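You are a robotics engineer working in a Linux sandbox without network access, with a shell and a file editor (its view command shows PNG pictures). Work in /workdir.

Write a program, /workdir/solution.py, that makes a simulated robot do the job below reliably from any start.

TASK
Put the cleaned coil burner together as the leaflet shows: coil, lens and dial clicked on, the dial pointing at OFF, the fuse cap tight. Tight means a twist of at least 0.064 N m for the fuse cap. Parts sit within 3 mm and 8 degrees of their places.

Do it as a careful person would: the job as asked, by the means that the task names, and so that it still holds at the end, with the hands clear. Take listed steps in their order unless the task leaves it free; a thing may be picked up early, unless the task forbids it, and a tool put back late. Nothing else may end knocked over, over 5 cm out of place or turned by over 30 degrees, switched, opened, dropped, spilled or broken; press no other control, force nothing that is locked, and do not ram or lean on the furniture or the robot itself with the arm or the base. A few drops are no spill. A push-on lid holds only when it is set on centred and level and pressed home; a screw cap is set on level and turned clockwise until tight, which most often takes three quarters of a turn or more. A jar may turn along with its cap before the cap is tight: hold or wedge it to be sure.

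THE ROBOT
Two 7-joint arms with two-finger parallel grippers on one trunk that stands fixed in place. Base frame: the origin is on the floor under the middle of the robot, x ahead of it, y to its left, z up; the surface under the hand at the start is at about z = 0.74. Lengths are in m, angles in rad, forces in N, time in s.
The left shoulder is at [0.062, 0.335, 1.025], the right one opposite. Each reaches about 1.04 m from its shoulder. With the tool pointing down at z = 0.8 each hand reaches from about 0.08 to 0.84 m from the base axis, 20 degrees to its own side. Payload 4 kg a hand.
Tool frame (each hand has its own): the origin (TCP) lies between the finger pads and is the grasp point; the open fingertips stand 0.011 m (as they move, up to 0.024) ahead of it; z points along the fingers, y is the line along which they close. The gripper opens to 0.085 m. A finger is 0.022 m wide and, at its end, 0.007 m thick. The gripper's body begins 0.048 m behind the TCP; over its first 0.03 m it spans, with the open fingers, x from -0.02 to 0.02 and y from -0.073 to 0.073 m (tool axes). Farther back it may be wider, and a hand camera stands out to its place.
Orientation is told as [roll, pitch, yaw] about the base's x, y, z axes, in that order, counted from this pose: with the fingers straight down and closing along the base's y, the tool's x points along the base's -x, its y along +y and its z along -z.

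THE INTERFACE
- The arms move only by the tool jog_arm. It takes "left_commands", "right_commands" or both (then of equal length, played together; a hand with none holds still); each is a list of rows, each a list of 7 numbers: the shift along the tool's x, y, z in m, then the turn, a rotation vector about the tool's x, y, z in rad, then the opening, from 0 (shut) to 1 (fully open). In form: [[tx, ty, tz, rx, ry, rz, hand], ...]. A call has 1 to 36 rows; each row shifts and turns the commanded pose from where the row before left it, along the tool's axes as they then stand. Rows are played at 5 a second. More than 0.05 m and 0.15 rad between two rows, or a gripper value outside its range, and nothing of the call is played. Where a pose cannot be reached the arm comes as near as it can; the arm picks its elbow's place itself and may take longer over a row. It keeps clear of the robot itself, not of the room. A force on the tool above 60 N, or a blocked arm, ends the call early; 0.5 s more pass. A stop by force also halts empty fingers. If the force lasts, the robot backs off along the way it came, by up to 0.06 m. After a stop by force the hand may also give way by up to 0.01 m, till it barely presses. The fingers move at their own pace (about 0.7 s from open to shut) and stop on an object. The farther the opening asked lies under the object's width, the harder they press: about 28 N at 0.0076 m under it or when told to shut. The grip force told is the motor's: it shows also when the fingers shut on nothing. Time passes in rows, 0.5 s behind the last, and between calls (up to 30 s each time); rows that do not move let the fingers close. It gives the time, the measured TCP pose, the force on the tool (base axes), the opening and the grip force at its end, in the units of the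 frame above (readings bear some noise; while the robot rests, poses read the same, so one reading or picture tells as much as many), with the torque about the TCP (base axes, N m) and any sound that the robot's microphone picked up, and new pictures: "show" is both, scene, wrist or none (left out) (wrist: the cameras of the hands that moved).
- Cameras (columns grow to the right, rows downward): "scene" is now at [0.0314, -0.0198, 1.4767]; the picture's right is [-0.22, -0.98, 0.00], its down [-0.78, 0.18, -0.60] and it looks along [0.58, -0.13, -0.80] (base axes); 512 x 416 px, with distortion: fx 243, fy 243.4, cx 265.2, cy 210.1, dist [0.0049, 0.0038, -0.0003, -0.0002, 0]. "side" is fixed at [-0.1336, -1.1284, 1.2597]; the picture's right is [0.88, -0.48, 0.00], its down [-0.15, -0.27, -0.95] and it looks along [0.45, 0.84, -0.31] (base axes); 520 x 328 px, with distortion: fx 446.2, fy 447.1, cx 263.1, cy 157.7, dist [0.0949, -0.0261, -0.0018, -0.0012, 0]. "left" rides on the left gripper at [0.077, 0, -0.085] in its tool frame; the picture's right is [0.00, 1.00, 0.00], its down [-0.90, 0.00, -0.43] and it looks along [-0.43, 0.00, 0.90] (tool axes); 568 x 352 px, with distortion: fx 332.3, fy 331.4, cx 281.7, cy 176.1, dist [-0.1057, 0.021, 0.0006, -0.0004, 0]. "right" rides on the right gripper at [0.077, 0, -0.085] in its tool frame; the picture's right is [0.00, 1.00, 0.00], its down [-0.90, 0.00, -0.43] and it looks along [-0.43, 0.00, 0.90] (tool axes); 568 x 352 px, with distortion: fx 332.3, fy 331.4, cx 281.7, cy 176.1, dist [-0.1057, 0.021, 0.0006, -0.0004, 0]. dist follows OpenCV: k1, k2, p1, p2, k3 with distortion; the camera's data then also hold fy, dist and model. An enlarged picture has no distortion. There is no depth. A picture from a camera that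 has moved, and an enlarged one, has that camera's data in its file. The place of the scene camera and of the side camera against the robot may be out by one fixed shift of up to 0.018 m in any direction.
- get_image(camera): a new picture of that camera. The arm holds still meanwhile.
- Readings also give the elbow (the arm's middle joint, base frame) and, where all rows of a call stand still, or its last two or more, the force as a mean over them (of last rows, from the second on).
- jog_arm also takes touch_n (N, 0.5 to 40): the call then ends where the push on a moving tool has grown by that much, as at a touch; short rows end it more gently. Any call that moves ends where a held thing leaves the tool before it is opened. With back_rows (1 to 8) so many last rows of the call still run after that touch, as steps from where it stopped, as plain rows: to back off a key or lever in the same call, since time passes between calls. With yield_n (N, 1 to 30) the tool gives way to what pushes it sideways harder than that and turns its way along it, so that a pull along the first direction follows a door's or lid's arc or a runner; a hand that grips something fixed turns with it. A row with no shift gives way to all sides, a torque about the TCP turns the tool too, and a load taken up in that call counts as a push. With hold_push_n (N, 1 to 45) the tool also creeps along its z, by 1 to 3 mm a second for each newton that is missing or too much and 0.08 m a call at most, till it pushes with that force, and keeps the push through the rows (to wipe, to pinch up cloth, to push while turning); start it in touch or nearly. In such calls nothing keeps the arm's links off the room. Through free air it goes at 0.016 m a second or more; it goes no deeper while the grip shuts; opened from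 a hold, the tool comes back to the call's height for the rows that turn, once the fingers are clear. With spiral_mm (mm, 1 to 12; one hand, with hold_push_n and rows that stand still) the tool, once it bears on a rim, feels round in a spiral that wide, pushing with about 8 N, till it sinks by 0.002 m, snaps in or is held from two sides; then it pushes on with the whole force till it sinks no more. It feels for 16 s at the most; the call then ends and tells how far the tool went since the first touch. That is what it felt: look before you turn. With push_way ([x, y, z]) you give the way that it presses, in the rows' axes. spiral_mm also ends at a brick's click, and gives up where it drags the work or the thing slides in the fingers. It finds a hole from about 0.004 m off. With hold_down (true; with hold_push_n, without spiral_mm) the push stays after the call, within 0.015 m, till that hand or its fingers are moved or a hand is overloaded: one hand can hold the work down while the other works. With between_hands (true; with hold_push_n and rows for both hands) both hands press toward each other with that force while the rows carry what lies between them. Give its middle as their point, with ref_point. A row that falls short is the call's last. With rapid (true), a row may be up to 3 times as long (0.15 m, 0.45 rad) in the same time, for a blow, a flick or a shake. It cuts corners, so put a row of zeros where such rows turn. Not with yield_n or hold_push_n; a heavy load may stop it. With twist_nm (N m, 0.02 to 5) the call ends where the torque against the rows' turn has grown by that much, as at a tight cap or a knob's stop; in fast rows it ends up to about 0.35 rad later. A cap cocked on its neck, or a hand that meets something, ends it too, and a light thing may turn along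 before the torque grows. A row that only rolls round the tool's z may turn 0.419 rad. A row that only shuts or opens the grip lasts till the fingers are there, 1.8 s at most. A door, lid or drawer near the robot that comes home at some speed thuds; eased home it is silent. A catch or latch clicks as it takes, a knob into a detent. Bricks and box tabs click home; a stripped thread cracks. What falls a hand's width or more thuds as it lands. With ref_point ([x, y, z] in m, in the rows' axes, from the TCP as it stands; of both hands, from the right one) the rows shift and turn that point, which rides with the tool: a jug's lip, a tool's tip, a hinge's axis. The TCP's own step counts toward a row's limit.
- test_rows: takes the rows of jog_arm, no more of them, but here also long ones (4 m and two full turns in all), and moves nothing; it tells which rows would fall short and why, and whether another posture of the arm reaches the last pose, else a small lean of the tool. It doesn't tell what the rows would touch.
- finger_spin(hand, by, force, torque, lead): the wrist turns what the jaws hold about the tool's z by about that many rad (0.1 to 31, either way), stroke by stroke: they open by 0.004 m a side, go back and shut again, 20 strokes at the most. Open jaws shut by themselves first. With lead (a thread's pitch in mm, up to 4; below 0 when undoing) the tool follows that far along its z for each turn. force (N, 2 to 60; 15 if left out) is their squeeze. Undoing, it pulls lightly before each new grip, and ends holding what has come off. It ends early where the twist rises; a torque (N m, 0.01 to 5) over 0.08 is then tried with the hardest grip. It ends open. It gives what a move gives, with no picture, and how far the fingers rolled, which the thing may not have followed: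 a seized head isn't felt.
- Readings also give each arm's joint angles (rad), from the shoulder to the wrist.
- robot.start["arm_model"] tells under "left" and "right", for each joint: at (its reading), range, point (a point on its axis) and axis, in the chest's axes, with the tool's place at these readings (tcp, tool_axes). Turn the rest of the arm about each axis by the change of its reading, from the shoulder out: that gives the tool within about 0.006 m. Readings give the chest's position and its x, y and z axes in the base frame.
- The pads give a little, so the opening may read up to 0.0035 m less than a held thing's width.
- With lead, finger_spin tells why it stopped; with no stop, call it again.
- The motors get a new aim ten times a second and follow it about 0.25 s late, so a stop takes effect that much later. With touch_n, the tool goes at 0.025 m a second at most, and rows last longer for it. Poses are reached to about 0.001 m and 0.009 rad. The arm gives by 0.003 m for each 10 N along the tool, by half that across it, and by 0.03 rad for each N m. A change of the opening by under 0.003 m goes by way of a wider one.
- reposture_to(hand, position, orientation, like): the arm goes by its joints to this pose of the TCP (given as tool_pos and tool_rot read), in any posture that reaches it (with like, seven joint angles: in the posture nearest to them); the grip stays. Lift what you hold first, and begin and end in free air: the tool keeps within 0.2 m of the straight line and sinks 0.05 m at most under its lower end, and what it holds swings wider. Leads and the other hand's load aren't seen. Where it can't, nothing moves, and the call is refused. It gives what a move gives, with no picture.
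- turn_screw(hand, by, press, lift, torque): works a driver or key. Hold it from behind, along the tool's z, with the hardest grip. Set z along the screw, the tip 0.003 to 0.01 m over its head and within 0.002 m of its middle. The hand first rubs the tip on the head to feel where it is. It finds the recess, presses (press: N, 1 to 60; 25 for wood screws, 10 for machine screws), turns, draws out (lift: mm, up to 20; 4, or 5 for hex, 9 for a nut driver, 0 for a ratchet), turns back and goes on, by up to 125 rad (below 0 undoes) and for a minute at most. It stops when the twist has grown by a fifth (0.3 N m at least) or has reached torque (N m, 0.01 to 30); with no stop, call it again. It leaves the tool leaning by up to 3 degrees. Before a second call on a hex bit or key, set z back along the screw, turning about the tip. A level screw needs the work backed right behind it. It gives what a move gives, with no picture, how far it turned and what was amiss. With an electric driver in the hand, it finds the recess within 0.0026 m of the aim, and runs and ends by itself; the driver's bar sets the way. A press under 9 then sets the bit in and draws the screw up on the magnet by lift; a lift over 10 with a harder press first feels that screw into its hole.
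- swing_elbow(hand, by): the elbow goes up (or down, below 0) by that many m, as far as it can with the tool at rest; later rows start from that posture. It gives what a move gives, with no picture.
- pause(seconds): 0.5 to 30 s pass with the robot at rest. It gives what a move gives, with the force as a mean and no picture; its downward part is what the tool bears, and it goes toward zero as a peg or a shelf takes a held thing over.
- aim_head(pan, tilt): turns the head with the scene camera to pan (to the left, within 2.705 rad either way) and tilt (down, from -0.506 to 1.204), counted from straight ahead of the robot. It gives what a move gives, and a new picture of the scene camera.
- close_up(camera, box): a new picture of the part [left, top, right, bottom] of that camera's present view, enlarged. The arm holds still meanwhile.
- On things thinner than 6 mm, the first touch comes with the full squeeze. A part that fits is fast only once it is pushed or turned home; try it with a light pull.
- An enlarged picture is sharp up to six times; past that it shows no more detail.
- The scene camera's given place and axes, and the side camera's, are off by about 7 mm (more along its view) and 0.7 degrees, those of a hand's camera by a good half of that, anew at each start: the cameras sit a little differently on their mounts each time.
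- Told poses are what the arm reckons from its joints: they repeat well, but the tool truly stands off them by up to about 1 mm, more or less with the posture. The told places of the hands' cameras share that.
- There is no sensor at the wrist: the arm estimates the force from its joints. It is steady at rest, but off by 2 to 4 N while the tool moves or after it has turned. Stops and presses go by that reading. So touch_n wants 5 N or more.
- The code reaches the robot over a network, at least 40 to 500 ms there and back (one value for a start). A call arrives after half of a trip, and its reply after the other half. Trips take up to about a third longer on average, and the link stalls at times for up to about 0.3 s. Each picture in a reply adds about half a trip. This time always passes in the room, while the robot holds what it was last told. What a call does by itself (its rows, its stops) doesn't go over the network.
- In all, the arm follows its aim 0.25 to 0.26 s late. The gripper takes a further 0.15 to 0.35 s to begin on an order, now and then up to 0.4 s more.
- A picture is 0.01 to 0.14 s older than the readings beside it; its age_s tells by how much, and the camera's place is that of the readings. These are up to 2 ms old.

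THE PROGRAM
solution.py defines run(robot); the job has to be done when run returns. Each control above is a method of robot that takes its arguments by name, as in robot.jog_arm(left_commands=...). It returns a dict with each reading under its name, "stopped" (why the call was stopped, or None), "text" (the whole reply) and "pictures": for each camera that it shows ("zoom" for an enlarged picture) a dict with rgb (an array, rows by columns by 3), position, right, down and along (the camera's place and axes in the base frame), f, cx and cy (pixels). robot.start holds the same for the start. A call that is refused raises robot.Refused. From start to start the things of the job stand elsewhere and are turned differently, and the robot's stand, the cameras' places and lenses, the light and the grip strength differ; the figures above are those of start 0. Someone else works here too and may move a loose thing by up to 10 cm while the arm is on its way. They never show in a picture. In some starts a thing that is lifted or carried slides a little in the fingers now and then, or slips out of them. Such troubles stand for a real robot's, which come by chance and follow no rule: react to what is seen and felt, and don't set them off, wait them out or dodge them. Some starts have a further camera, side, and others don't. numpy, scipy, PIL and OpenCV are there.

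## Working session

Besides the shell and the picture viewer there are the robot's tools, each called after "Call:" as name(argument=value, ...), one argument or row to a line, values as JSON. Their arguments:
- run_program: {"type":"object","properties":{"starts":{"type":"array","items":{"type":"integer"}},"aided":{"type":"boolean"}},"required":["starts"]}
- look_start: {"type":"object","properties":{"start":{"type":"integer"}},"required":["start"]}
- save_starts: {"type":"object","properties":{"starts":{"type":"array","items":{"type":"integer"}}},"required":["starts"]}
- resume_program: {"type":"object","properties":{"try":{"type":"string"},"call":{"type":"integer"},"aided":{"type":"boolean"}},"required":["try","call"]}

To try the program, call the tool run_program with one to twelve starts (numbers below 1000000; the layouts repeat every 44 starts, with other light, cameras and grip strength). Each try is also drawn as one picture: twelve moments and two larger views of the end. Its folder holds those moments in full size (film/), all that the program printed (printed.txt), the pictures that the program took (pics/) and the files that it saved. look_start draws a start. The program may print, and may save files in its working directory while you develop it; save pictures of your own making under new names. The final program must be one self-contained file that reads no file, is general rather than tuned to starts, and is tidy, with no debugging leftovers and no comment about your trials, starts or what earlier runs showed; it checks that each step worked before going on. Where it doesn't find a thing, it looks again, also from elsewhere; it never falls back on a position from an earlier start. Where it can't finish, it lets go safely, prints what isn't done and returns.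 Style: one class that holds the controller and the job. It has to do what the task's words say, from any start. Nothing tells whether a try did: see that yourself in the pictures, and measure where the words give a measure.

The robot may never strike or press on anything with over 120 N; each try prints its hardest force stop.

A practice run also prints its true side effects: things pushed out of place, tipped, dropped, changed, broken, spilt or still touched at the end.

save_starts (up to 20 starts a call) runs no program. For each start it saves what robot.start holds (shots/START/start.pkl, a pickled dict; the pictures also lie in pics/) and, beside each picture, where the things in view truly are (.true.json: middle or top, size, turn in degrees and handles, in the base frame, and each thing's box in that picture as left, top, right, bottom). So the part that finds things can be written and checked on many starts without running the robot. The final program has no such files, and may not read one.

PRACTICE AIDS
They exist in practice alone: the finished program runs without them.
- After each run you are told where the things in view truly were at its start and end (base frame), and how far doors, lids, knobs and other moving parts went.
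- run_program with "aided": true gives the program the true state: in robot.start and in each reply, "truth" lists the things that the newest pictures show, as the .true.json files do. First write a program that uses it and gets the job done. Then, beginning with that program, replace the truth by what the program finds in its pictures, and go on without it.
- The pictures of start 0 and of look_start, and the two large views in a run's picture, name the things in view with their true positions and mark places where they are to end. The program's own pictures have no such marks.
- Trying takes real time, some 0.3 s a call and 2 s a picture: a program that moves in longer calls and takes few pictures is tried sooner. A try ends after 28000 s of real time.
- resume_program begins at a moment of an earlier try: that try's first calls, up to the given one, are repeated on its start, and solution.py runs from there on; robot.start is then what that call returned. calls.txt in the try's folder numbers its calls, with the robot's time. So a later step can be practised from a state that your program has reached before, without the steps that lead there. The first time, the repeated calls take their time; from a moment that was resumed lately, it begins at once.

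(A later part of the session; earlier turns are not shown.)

```bash
cd /workdir; R=$(ls -d runs/*|tail -1); grep -v -e close_up -e '^[0-9]* \(up\|show\|look_at\|set_jaw<cal\|park\).*\]   $' -e '^[0-9]* \(pick\|place\) .*\]   $' $R/trace.txt | cut -c1-330
```

```text
cal 0.8702010344713926 [-0.9909  2.9691 -0.1193 -5.5785 -5.8691 -1.1026]
cal 0.9891709065673375 [-1.1607  0.2727 11.0954 -0.9859 -2.8313  9.1526]
burner [502.4 4.5 749.9 h0.0 t0.0] 0.827302313853647
16 pick<_run_code t21.4 l [356.1, 202.8, 868.7] [0.002, 0.002, 1.567] F [0.3, 1.3, -2.4] Mz -0.07 o 0.062 0.1 q [-0.2, 2.2, 0.7, 1.1]   
drip bowl [356.2 204.5 750.3 h-0.0 t0.0] 0.9794446134567261 0.9975318908691406
      TRUTH drip bowl [0.386, 0.201, 0.759] -90.0 0 [0.75, 0.769]
18 pick<_run_code t22.9 l [356.4, 203.6, 803.0] [0.002, 0.0, 1.569] F [0.9, 0.3, 0.2] Mz 0.02 o 0.062 0.0 q [-0.2, 2.2, 0.4, 1.0]   
19 pick<_run_code t24.7 l [356.2, 203.6, 778.2] [0.002, 0.0, 1.567] F [-1.9, 0.6, -0.7] Mz -0.07 o 0.062 0.1 q [-0.1, 2.3, 0.3, 1.0] {'touch_n': 8}  
      TRUTH drip bowl [0.393, 0.204, 0.76] -87.0 0 [0.75, 0.769]
20 set_jaw<pick<_run_code t26.8 l [356.3, 203.5, 778.7] [-0.002, 0.002, 1.567] F [-2.0, 0.2, -1.2] Mz -0.14 o 0.0368 38.2 q [-0.1, 2.3, 0.3, 1.0]   
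      TRUTH drip bowl [0.393, 0.204, 0.851] -87.0 0 [0.842, 0.861]
22 pick<_run_code<_run_module_as_main t29.6 l [356.3, 203.6, 870.1] [0.0, 0.002, 1.567] F [-1.0, 0.3, -3.0] Mz -0.27 o 0.0368 38.1 q [-0.2, 2.2, 0.7, 1.1]   
  inhand [  0.0812  -1.2023  -1.0679  34.8386 -21.5252   0.1341] 0.18134983987489006
      TRUTH drip bowl [0.563, 0.002, 0.844] -87.0 0 [0.834, 0.854]
24 place<_run_code t32.2 l [526.3, 2.8, 863.2] [-0.003, 0.009, 1.567] F [-1.7, 0.7, -2.0] Mz -0.07 o 0.0368 37.8 q [-0.2, 1.3, 1.1, 0.9]   
      TRUTH drip bowl [0.564, 0.003, 0.823] -87.0 0 [0.813, 0.833]
25 place<_run_code t34.0 l [527.2, 2.7, 841.7] [-0.005, 0.01, 1.567] F [-0.6, 0.5, -1.0] Mz -0.19 o 0.0368 38.1 q [-0.2, 1.3, 1.0, 0.9]   
  err [ 0.6622 -0.7702  0.3628 -7.5936 -2.7501 -0.0911]
      TRUTH drip bowl [0.564, 0.002, 0.818] -87.0 0 [0.808, 0.828]
27 place<_run_code t36.1 l [527.2, 2.6, 836.7] [-0.005, 0.009, 1.567] F [-0.3, 0.1, 0.3] Mz 0.01 o 0.0368 37.8 q [-0.2, 1.3, 1.0, 0.9] {'touch_n': 7} stopped in row 6 (left hand): the force on the tool changed by as much as was asked; the commanded pose now lies on the row's line, as far along as the tool got ["stopped in row 6 
  part at [24.7 -1.1 58.4 h-0.0 t0.4]
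      TRUTH drip bowl [0.563, 0.002, 0.816] -87.0 2 [0.805, 0.828]
29 set_jaw<place<_run_code t37.5 l [527.2, 2.6, 836.6] [-0.005, 0.009, 1.567] F [-0.1, 0.6, -0.5] Mz 0.01 o 0.0449 0.0 q [-0.2, 1.3, 1.0, 0.9]   
  END [0.563, 0.002, 0.816] [0.805, 0.828] 2 -87.0
32 pick<_run_code t42.8 l [521.4, 271.2, 866.8] [-0.007, 0.0, 3.14] F [0.5, 1.2, -3.0] Mz -0.04 o 0.0237 0.1 q [0.2, 1.7, 0.9, -0.0]   
trim ring [520.9 204.1 750.1 h-0.0 t0.0] 0.9955156950672646 1.0
34 pick<_run_code t44.3 l [520.4, 271.7, 802.7] [-0.007, -0.002, 3.14] F [-0.8, 1.3, -1.4] Mz 0.05 o 0.0237 0.0 q [0.2, 1.8, 0.7, 0.0]   
35 pick<_run_code t45.9 l [520.8, 271.9, 777.2] [-0.005, -0.002, 3.14] F [-0.1, 0.8, -1.1] Mz 0.02 o 0.0237 0.1 q [0.2, 1.8, 0.6, 0.0] {'touch_n': 8}  
36 set_jaw<pick<_run_code t47.3 l [520.8, 271.9, 777.3] [-0.007, -0.002, 3.14] F [-1.1, -0.2, -1.5] Mz -0.07 o 0.0127 39.3 q [0.2, 1.8, 0.6, 0.0]   
      TRUTH trim ring [0.521, 0.205, 0.849] -90.0 0 [0.843, 0.855]
38 pick<_run_code<_run_module_as_main t50.1 l [520.9, 271.6, 870.3] [-0.007, -0.002, 3.14] F [0.7, 0.9, -2.9] Mz -0.02 o 0.0127 38.6 q [0.2, 1.7, 0.9, 0.0]   
  inhand [-0.3564 -1.4268 -0.0794 -1.1903 -0.9935  0.0092] 0.8482758620689655
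      TRUTH trim ring [0.527, 0.007, 0.84] -90.0 0 [0.834, 0.846]
40 place<_run_code t52.3 l [526.8, 73.0, 862.0] [-0.011, -0.002, 3.14] F [0.6, 0.9, -2.5] Mz -0.05 o 0.0127 38.6 q [0.2, 1.5, 1.0, -0.4]   
      TRUTH trim ring [0.527, 0.006, 0.825] -90.0 13 [0.799, 0.85]
41 place<_run_code t54.1 l [527.3, 72.3, 841.9] [-0.005, 0.005, 3.142] F [-2.4, 2.1, 5.0] Mz 0.16 o 0.0127 38.7 q [0.2, 1.5, 0.9, -0.4]   
  err [ 1.0161  0.062   3.7876 -2.137  -6.7523  1.8883]
      TRUTH trim ring [0.524, 0.008, 0.829] -92.0 19 [0.791, 0.868]
43 place<_run_code t56.2 l [526.2, 73.4, 836.4] [-0.004, 0.002, 3.14] F [2.2, -1.3, 0.9] Mz -0.27 o 0.0137 38.8 q [0.2, 1.5, 0.9, -0.4] {'touch_n': 7} stopped in row 7 (left hand): the force on the tool changed by as much as was asked; the commanded pose now lies on the row's line, as far along as the tool got ["stopped in row 7
  part at [24.0 1.1 59.5 h-0.0 t0.3]
      TRUTH drip bowl [0.564, -0.001, 0.816] -85.0 2 [0.804, 0.828]
      TRUTH trim ring [0.524, 0.003, 0.823] -91.0 14 [0.799, 0.847]
45 set_jaw<place<_run_code t57.6 l [526.4, 72.5, 836.6] [-0.014, -0.007, 3.14] F [3.8, -2.0, 1.9] Mz -0.27 o 0.0212 0.0 q [0.2, 1.5, 0.9, -0.4]   
  END [0.524, 0.003, 0.823] [0.799, 0.847] 14 -91.0
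burner [502.4 3.8 750.2 h0.0 t0.0] 0.8380865293309671
53 pick<_run_code t76.6 r [534.0, -218.0, 868.9] [-0.005, 0.0, -1.442] F [-0.7, -0.8, 3.1] Mz -0.03 o 0.0324 0.1 q [-0.3, 1.6, 0.9, 1.3]   
heating coil [536.4 -217.5 750.8 h6.7 t0.0] 0.98 1.0
55 pick<_run_code t78.1 r [536.0, -217.2, 804.6] [-0.003, 0.0, -1.45] F [0.0, -0.3, 3.0] Mz 0.08 o 0.0324 0.0 q [-0.2, 1.7, 0.8, 1.3]   
56 pick<_run_code t79.9 r [536.3, -217.6, 779.8] [-0.003, 0.0, -1.45] F [-0.3, -0.3, -0.1] Mz 0.01 o 0.0324 0.1 q [-0.2, 1.7, 0.7, 1.3] {'touch_n': 8}  
57 set_jaw<pick<_run_code t81.3 r [536.2, -217.6, 779.6] [-0.002, 0.0, -1.45] F [0.7, -1.4, 0.5] Mz -0.02 o 0.02 38.7 q [-0.2, 1.7, 0.7, 1.3]   
      TRUTH heating coil [0.534, -0.218, 0.85] -83.0 0 [0.84, 0.86]
59 pick<_run_code<_run_module_as_main t84.1 r [536.5, -216.6, 869.7] [-0.002, 0.0, -1.45] F [-1.0, 0.6, -2.4] Mz -0.18 o 0.02 38.9 q [-0.2, 1.6, 0.9, 1.3]   
  inhand [-0.0557 -0.233   0.3844 -3.3783 -3.3665 -3.3805] 0.8432203389830508
      TRUTH heating coil [0.535, -0.218, 0.93] -83.0 0 [0.92, 0.94]
      TRUTH heating coil [0.358, -0.067, 0.991] -54.0 57 [0.926, 1.055]
63 show<_run_code t90.3 l [360.1, 357.9, 1071.8] [0.002, -0.077, 1.499] F [1.2, -0.4, 1.3] Mz -0.25 o 0.0212 0.2 q [0.0, 1.8, 1.4, 1.6]   ['left hand out of reach, approached as far as the arm can: row 4 (row 4: the arm would meet the other arm; short by 0.009 m and 0.105 rad)']
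      TRUTH heating coil [0.534, -0.217, 0.93] -83.0 0 [0.92, 0.94]
      TRUTH heating coil [0.535, -0.218, 0.849] -83.0 0 [0.839, 0.86]
      TRUTH heating coil [0.523, 0.004, 0.843] -90.0 0 [0.834, 0.853]
68 place<_run_code t97.6 r [525.0, 4.6, 863.4] [-0.002, -0.002, -1.562] F [-0.5, -0.7, -0.5] Mz -0.24 o 0.02 38.7 q [0.0, 1.3, 1.1, 1.0]   
      TRUTH drip bowl [0.565, 0.002, 0.822] -85.0 7 [0.803, 0.841]
      TRUTH trim ring [0.523, 0.005, 0.826] -91.0 17 [0.794, 0.858]
      TRUTH heating coil [0.523, 0.006, 0.834] -89.0 1 [0.823, 0.844]
69 place<_run_code t99.4 r [525.8, 6.8, 853.5] [0.001, 0.01, -1.56] F [-4.4, -0.4, 16.8] Mz -0.02 o 0.02 38.9 q [-0.0, 1.3, 1.0, 1.0]   
  err [-0.3729  3.0718 11.5049 10.651  -2.939   7.3231]
      TRUTH drip bowl [0.565, 0.003, 0.819] -84.0 4 [0.805, 0.833]
      TRUTH trim ring [0.525, 0.006, 0.824] -90.0 15 [0.795, 0.854]
      TRUTH heating coil [0.525, 0.006, 0.834] -89.0 2 [0.822, 0.846]
71 place<_run_code t101.1 r [526.7, 6.5, 854.1] [0.003, 0.012, -1.56] F [0.1, 0.1, 1.7] Mz -0.04 o 0.02 38.9 q [-0.0, 1.3, 1.0, 1.0] {'touch_n': 7} stopped in row 5 (right hand): the force on the tool changed by as much as was asked; the commanded pose now lies on the row's line, as far along as the tool got ["stopped in row 5 (
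  part at [24.7 3.1 75.1 h0.4 t0.8]
      TRUTH drip bowl [0.564, 0.004, 0.816] -83.0 2 [0.805, 0.828]
      TRUTH heating coil [0.525, 0.007, 0.831] -89.0 2 [0.819, 0.843]
72 place<_run_code<_run_module_as_main t103.7 r [527.7, 7.8, 850.4] [0.007, 0.012, -1.56] F [-1.8, -1.6, 10.8] Mz -0.11 o 0.02 39.2 q [-0.0, 1.3, 1.0, 1.0] {'hold_push_n': 12}  
  part at [25.8 4.4 71.4 h0.4 t0.9]
73 place<_run_code<_run_module_as_main t106.3 r [527.8, 7.9, 850.3] [0.01, 0.014, -1.562] F [-1.1, -2.7, 18.7] Mz -0.12 o 0.02 39.7 q [-0.0, 1.3, 1.0, 1.0] {'hold_push_n': 20}  
  part at [26.0 4.6 71.3 h0.3 t1.1]
74 place<_run_code<_run_module_as_main t109.0 r [528.2, 8.3, 850.2] [0.014, 0.012, -1.562] F [-6.3, -3.5, 28.1] Mz -0.12 o 0.02 39.5 q [-0.0, 1.3, 1.0, 1.0] {'hold_push_n': 30}  
  part at [26.5 4.9 71.2 h0.3 t1.2]
      TRUTH heating coil [0.526, 0.008, 0.828] -90.0 18 [0.803, 0.854]
76 set_jaw<place<_run_code t111.6 r [527.9, 8.1, 850.6] [0.012, 0.012, -1.562] F [0.7, -1.1, 0.9] Mz -0.06 o 0.0276 0.0 q [-0.0, 1.3, 1.0, 1.0]   
      TRUTH heating coil [0.525, 0.008, 0.828] -90.0 22 [0.8, 0.857]
  END [0.525, 0.008, 0.828] [0.8, 0.857] 22 -90.0
      TRUTH heating coil [0.527, 0.007, 0.827] -94.0 62 [0.776, 0.878]
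79 pick<_run_code t116.0 r [300.5, 29.3, 853.4] [-0.002, 0.007, -0.457] F [0.5, -0.3, -1.1] Mz -0.07 o 0.0436 0.1 q [-0.3, 1.8, 0.8, 1.5]   
heat dial [301.5 30.8 750.8 h-26.6 t0.0] 0.9148936170212766 0.9555555582046509
81 pick<_run_code t117.4 r [299.8, 28.7, 788.6] [-0.005, 0.009, -0.466] F [0.0, 0.6, -0.4] Mz 0.1 o 0.0436 0.0 q [-0.3, 1.9, 0.6, 1.4]   
82 pick<_run_code t119.3 r [300.4, 29.0, 771.9] [-0.004, 0.007, -0.466] F [1.1, -0.6, 1.1] Mz 0.05 o 0.0436 0.1 q [-0.3, 1.9, 0.6, 1.4] {'touch_n': 8} stopped in row 6 (right hand): the force on the tool changed by as much as was asked; the commanded pose now lies on the row's line, as far along as the tool got ["stopped in row 
      TRUTH heat dial [0.3, 0.029, 0.76] -117.0 0 [0.75, 0.77]
83 set_jaw<pick<_run_code t121.0 r [300.1, 29.6, 773.7] [0.002, 0.005, -0.461] F [1.4, 0.1, 3.9] Mz -0.06 o 0.032 38.2 q [-0.3, 1.9, 0.6, 1.4]   
      TRUTH heat dial [0.3, 0.028, 0.856] -117.0 0 [0.846, 0.866]
85 pick<_run_code<_run_module_as_main t123.8 r [299.5, 28.7, 869.7] [0.0, 0.007, -0.46] F [0.8, -0.2, 0.9] Mz -0.15 o 0.032 38.5 q [-0.4, 1.8, 0.8, 1.5]   
  inhand [ -0.2311  -1.5654  -0.2416  -0.87   -14.9112  -1.017 ] 0.8163553607379291
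      TRUTH heat dial [0.3, 0.028, 0.937] -117.0 1 [0.926, 0.947]
      TRUTH heat dial [0.36, -0.061, 0.993] -168.0 58 [0.971, 1.016]
89 show<_run_code t130.9 l [360.1, 358.0, 1070.7] [-0.007, -0.08, 1.512] F [2.4, 0.7, 1.5] Mz -0.09 o 0.0212 0.0 q [0.0, 1.8, 1.3, 1.6]   ['left hand out of reach, approached as far as the arm can: row 4 (row 4: the arm would meet the other arm; short by 0.009 m and 0.105 rad)']
      TRUTH heat dial [0.301, 0.029, 0.936] -117.0 1 [0.926, 0.947]
      TRUTH heat dial [0.3, 0.029, 0.856] -117.0 0 [0.846, 0.866]
      TRUTH heat dial [0.425, 0.003, 0.844] -90.0 0 [0.834, 0.854]
94 place<_run_code t138.7 r [424.3, 3.1, 857.0] [-0.002, 0.009, 0.007] F [1.2, 1.3, -0.6] Mz -0.07 o 0.032 39.4 q [-0.4, 1.6, 0.9, 2.1]   
      TRUTH heat dial [0.424, 0.003, 0.825] -90.0 0 [0.815, 0.835]
95 place<_run_code t140.2 r [423.8, 2.5, 838.5] [-0.001, 0.009, 0.005] F [-1.4, 1.3, 0.6] Mz 0.0 o 0.032 38.4 q [-0.4, 1.6, 0.9, 2.1]   
  err [-0.8346  0.3433 -0.6312 -2.5136  4.1027  1.225 ]
      TRUTH heat dial [0.425, 0.004, 0.811] -90.0 0 [0.801, 0.821]
97 place<_run_code t143.2 r [424.7, 3.7, 824.0] [0.004, 0.005, 0.005] F [4.0, 2.6, 0.0] Mz 0.1 o 0.032 38.7 q [-0.4, 1.6, 0.9, 2.1] {'touch_n': 7} stopped in row 10 (right hand): the force on the tool changed by as much as was asked; the commanded pose now lies on the row's line, as far along as the tool got ['heard: snap', "sto
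  part at [-76.9 1.6 50.9 h0.1 t0.1]
98 place<_run_code<_run_module_as_main t145.8 r [424.6, 3.7, 824.0] [0.002, 0.003, 0.005] F [2.9, -1.3, 11.6] Mz 0.03 o 0.032 38.5 q [-0.4, 1.6, 0.9, 2.1] {'hold_push_n': 12}  
  part at [-77.0 1.6 50.9 h0.1 t0.1]
99 place<_run_code<_run_module_as_main t148.4 r [424.6, 3.7, 824.0] [0.004, 0.002, 0.003] F [1.1, -3.3, 19.2] Mz 0.0 o 0.032 39.0 q [-0.4, 1.6, 0.8, 2.1] {'hold_push_n': 20}  
  part at [-77.0 1.6 50.9 h-0.0 t0.2]
100 place<_run_code<_run_module_as_main t151.1 r [424.6, 3.8, 823.6] [0.004, -0.003, 0.007] F [-1.6, -4.3, 28.5] Mz 0.11 o 0.032 38.7 q [-0.4, 1.6, 0.8, 2.1] {'hold_push_n': 30}  
  part at [-76.9 1.7 50.5 h0.2 t0.5]
102 set_jaw<place<_run_code t153.6 r [424.6, 3.6, 823.6] [0.004, -0.003, 0.007] F [3.1, -2.0, -1.6] Mz 0.14 o 0.04 0.2 q [-0.4, 1.6, 0.8, 2.1]   
  END [0.425, 0.004, 0.811] [0.801, 0.821] 0 -90.0
105 pick<_run_code t157.4 r [406.9, 118.4, 850.9] [-0.007, 0.01, -0.3] F [1.4, -1.2, -1.3] Mz 0.05 o 0.0289 0.0 q [-0.4, 1.3, 1.1, 1.7]   
lamp lens [407.6 120.1 750.2 h0.3 t0.0] 1.0 1.0
107 pick<_run_code t158.8 r [406.9, 118.8, 786.5] [-0.008, 0.01, -0.3] F [1.6, -1.3, 0.7] Mz -0.05 o 0.0289 0.0 q [-0.3, 1.4, 0.9, 1.7]   
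108 pick<_run_code t160.1 r [407.4, 119.5, 781.7] [-0.008, 0.009, -0.3] F [0.3, 0.0, -1.2] Mz -0.11 o 0.0289 0.0 q [-0.3, 1.4, 0.9, 1.7] {'touch_n': 8} stopped in row 3 (right hand): the force on the tool changed by as much as was asked; the commanded pose now lies on the row's line, as far along as the tool got ["stopped in row
      TRUTH lamp lens [0.407, 0.118, 0.758] -92.0 1 [0.75, 0.765]
109 set_jaw<pick<_run_code t161.5 r [407.5, 118.4, 782.0] [-0.008, 0.009, -0.3] F [1.4, 0.7, -0.9] Mz -0.06 o 0.0164 38.9 q [-0.3, 1.4, 0.9, 1.7]   
      TRUTH lamp lens [0.406, 0.119, 0.845] -92.0 1 [0.838, 0.853]
111 pick<_run_code<_run_module_as_main t164.3 r [407.0, 118.7, 870.4] [-0.008, 0.01, -0.3] F [-0.9, -2.0, -2.2] Mz -0.07 o 0.0164 39.3 q [-0.4, 1.3, 1.1, 1.7]   
  inhand [ -0.3889  -1.8641   0.0128 -10.3502   4.2463  -0.607 ] 0.6491016774408279
      TRUTH lamp lens [0.406, 0.119, 0.926] -92.0 1 [0.918, 0.933]
      TRUTH lamp lens [0.36, -0.071, 0.986] -158.0 57 [0.972, 1.0]
115 show<_run_code t171.6 l [359.7, 356.7, 1071.4] [0.003, -0.075, 1.52] F [1.5, -0.8, 2.8] Mz -0.26 o 0.0212 0.0 q [0.0, 1.8, 1.4, 1.6]   ['left hand out of reach, approached as far as the arm can: row 4 (row 4: the arm would meet the other arm; short by 0.009 m and 0.105 rad)']
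      TRUTH lamp lens [0.406, 0.119, 0.925] -92.0 1 [0.918, 0.933]
      TRUTH lamp lens [0.406, 0.119, 0.845] -92.0 0 [0.837, 0.853]
      TRUTH lamp lens [0.424, 0.056, 0.843] -92.0 0 [0.835, 0.851]
120 place<_run_code t179.0 r [425.1, 55.5, 867.4] [-0.002, 0.009, -0.298] F [-0.1, 0.5, -1.1] Mz -0.02 o 0.0164 38.1 q [-0.4, 1.4, 1.0, 1.8]   
      TRUTH lamp lens [0.425, 0.056, 0.82] -92.0 0 [0.812, 0.827]
121 place<_run_code t180.8 r [425.4, 55.8, 844.4] [-0.004, 0.009, -0.298] F [-0.5, -1.1, -0.8] Mz -0.12 o 0.0164 39.1 q [-0.3, 1.5, 1.0, 1.8]   
  err [ 0.1768 -0.3114  0.3749  4.3245 -1.1409  6.2223]
      TRUTH lamp lens [0.425, 0.058, 0.808] -92.0 0 [0.8, 0.815]
123 place<_run_code t183.2 r [425.8, 57.5, 831.9] [0.004, 0.005, -0.299] F [-0.8, 3.0, 4.2] Mz 0.11 o 0.0164 38.6 q [-0.3, 1.5, 0.9, 1.8] {'touch_n': 7}  ['heard: snap']
  part at [-76.2 55.7 49.9 h0.3 t0.7]
124 place<_run_code<_run_module_as_main t185.8 r [425.9, 57.5, 831.9] [0.002, 0.005, -0.299] F [-1.8, 0.6, 12.5] Mz 0.19 o 0.0164 38.7 q [-0.3, 1.5, 0.9, 1.8] {'hold_push_n': 12}  
  part at [-76.1 55.7 49.9 h0.3 t0.6]
125 place<_run_code<_run_module_as_main t188.4 r [425.8, 57.6, 831.9] [0.004, 0.003, -0.299] F [-4.6, -1.3, 19.6] Mz 0.06 o 0.0164 38.6 q [-0.3, 1.5, 0.9, 1.8] {'hold_push_n': 20}  
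  part at [-76.1 55.8 49.9 h0.3 t0.8]
126 place<_run_code<_run_module_as_main t191.0 r [425.9, 57.7, 831.9] [0.004, 0.003, -0.3] F [-7.3, -4.2, 30.5] Mz 0.0 o 0.0164 38.1 q [-0.3, 1.5, 0.9, 1.8] {'hold_push_n': 30}  
  part at [-76.0 55.9 49.9 h0.2 t0.8]
128 set_jaw<place<_run_code t193.3 r [426.0, 57.6, 831.8] [0.003, 0.003, -0.303] F [-1.7, -0.4, -0.5] Mz 0.03 o 0.0244 0.1 q [-0.3, 1.5, 0.9, 1.8]   
  END [0.425, 0.058, 0.808] [0.8, 0.815] 0 -92.0
131 pick<_run_code t197.7 r [330.5, -132.2, 870.2] [-0.012, 0.007, -0.302] F [-0.5, 0.6, 0.5] Mz 0.17 o 0.0185 0.1 q [-0.4, 2.1, 0.7, 2.0]   
fuse [331.4 -130.9 750.5 h0.1 t0.0] 0.9493670886075949 1.0
133 pick<_run_code t199.1 r [329.7, -132.8, 805.2] [-0.014, 0.009, -0.304] F [-1.2, -0.3, 0.8] Mz 0.21 o 0.0185 0.1 q [-0.3, 2.2, 0.5, 1.9]   
134 pick<_run_code t201.1 r [328.8, -131.9, 788.1] [-0.011, 0.007, -0.302] F [0.4, 1.4, 2.2] Mz -0.09 o 0.0185 0.2 q [-0.3, 2.2, 0.4, 1.8] {'touch_n': 8} stopped in row 6 (right hand): the force on the tool changed by as much as was asked; the commanded pose now lies on the row's line, as far along as the tool got ["stopped in r
135 set_jaw<pick<_run_code t202.7 r [330.2, -131.3, 788.6] [-0.009, 0.007, -0.302] F [0.5, 3.6, -2.4] Mz -0.1 o 0.006 37.4 q [-0.3, 2.2, 0.4, 1.8]   
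      TRUTH fuse [0.33, -0.134, 0.848] -90.0 0 [0.832, 0.864]
137 pick<_run_code<_run_module_as_main t205.5 r [329.5, -132.9, 870.1] [-0.011, 0.007, -0.302] F [-0.5, 1.0, -0.1] Mz -0.16 o 0.006 37.9 q [-0.4, 2.1, 0.7, 2.0]   
  inhand [ -0.2254   0.0132   0.2161 -22.8157   0.944   -2.6843] 0.7468354430379747
      TRUTH fuse [0.425, -0.051, 0.85] -90.0 1 [0.834, 0.866]
139 place<_run_code t207.4 r [424.7, -50.6, 872.7] [-0.014, 0.009, -0.302] F [0.3, 1.0, -0.4] Mz -0.15 o 0.006 36.8 q [-0.4, 1.7, 0.9, 1.9]   
      TRUTH fuse [0.425, -0.051, 0.837] -90.0 0 [0.821, 0.853]
140 place<_run_code t209.0 r [424.2, -51.1, 859.2] [-0.011, 0.007, -0.302] F [-0.8, -0.7, -0.8] Mz -0.11 o 0.006 37.3 q [-0.4, 1.7, 0.9, 1.9]   
  err [ 0.0762 -0.543  -0.0949 -1.4848  0.7087  0.9505]
      TRUTH fuse [0.425, -0.051, 0.82] -90.0 0 [0.804, 0.836]
142 place<_run_code t212.3 r [424.5, -50.6, 842.2] [-0.005, 0.007, -0.3] F [1.0, 4.0, 0.8] Mz 0.03 o 0.006 37.4 q [-0.4, 1.7, 0.8, 1.9] {'touch_n': 7} stopped in row 13 (right hand): the force on the tool changed by as much as was asked; the commanded pose now lies on the row's line, as far along as the tool got ["stopped in row
  part at [-76.6 -53.9 53.9 h0.2 t0.3]
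      TRUTH fuse [0.425, -0.05, 0.816] -97.0 0 [0.8, 0.832]
144 set_jaw<place<_run_code t213.7 r [424.8, -51.3, 842.2] [-0.005, 0.007, -0.3] F [0.1, 1.0, -0.1] Mz -0.09 o 0.014 0.0 q [-0.4, 1.7, 0.8, 1.9]   
  END [0.425, -0.05, 0.816] [0.8, 0.832] 0 -97.0
147 pick<_run_code t216.9 r [365.1, -16.6, 873.8] [-0.005, 0.0, -0.3] F [0.3, 1.9, 0.6] Mz 0.05 o 0.0348 0.1 q [-0.4, 1.8, 0.9, 1.8]   
fuse cap [365.8 -16.4 750.8 h0.2 t0.0] 0.9838709677419355 1.0
149 pick<_run_code t218.5 r [365.3, -17.2, 809.6] [-0.005, 0.0, -0.3] F [2.1, 2.2, -0.1] Mz 0.06 o 0.0348 0.1 q [-0.4, 1.8, 0.7, 1.7]   
150 pick<_run_code t220.3 r [365.8, -16.7, 784.4] [-0.005, 0.0, -0.298] F [-1.6, 0.6, -0.6] Mz -0.06 o 0.0348 0.0 q [-0.3, 1.9, 0.6, 1.7] {'touch_n': 8}  
151 set_jaw<pick<_run_code t221.8 r [366.0, -17.1, 784.2] [-0.005, 0.0, -0.3] F [-1.3, -0.7, -0.7] Mz -0.04 o 0.0227 38.8 q [-0.3, 1.9, 0.6, 1.7]   
      TRUTH fuse cap [0.365, -0.016, 0.85] -167.0 0 [0.836, 0.863]
153 pick<_run_code<_run_module_as_main t224.6 r [365.6, -16.2, 869.6] [-0.005, 0.0, -0.3] F [-1.7, -0.8, -0.7] Mz -0.14 o 0.0227 39.0 q [-0.4, 1.8, 0.9, 1.8]   
  inhand [ 0.2834 -0.7045 -0.0612 -3.4259  8.9747  0.0083] 0.7524535242588289
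      TRUTH fuse cap [0.365, -0.016, 0.929] -167.0 0 [0.916, 0.943]
      TRUTH fuse cap [0.36, -0.067, 0.988] 157.0 57 [0.967, 1.009]
157 show<_run_code t231.6 l [360.5, 357.7, 1072.0] [-0.003, -0.078, 1.504] F [3.1, -0.8, 0.5] Mz -0.33 o 0.0212 0.1 q [0.0, 1.8, 1.4, 1.6]   ['left hand out of reach, approached as far as the arm can: row 4 (row 4: the arm would meet the other arm; short by 0.009 m and 0.105 rad)']
      TRUTH fuse cap [0.365, -0.016, 0.929] -166.0 0 [0.915, 0.942]
      TRUTH fuse cap [0.365, -0.017, 0.849] -166.0 0 [0.835, 0.862]
      TRUTH fuse cap [0.424, -0.051, 0.848] -167.0 0 [0.834, 0.861]
162 place<_run_code t239.2 r [424.7, -51.2, 868.4] [-0.01, -0.002, -0.302] F [-1.9, -1.3, -0.9] Mz -0.02 o 0.0227 39.0 q [-0.3, 1.7, 0.9, 2.0]   
163 place<_run_code t240.6 r [425.1, -51.4, 868.3] [-0.01, -0.004, -0.302] F [-2.1, -1.7, 0.0] Mz 0.06 o 0.0227 39.0 q [-0.3, 1.7, 0.9, 2.0]   
  err [-0.4673 -0.4729 -0.3252 -5.501  -2.2121  0.3232]
      TRUTH fuse cap [0.425, -0.051, 0.826] -167.0 0 [0.813, 0.84]
165 place<_run_code t244.3 r [426.1, -50.8, 846.8] [-0.005, -0.004, -0.302] F [2.5, 0.4, 2.3] Mz -0.06 o 0.0227 39.0 q [-0.3, 1.7, 0.8, 2.0] {'touch_n': 7} stopped in row 14 (right hand): the force on the tool changed by as much as was asked; the commanded pose now lies on the row's line, as far along as the tool got ["stopped i
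  part at [-76.3 -53.9 63.2 h0.0 t0.2]
167 set_jaw<place<_run_code t246.0 r [425.1, -51.8, 846.8] [-0.005, -0.004, -0.302] F [0.3, 1.4, -0.5] Mz -0.1 o 0.0308 0.1 q [-0.3, 1.7, 0.8, 2.0]   
  END [0.425, -0.051, 0.826] [0.813, 0.84] 0 -167.0
```

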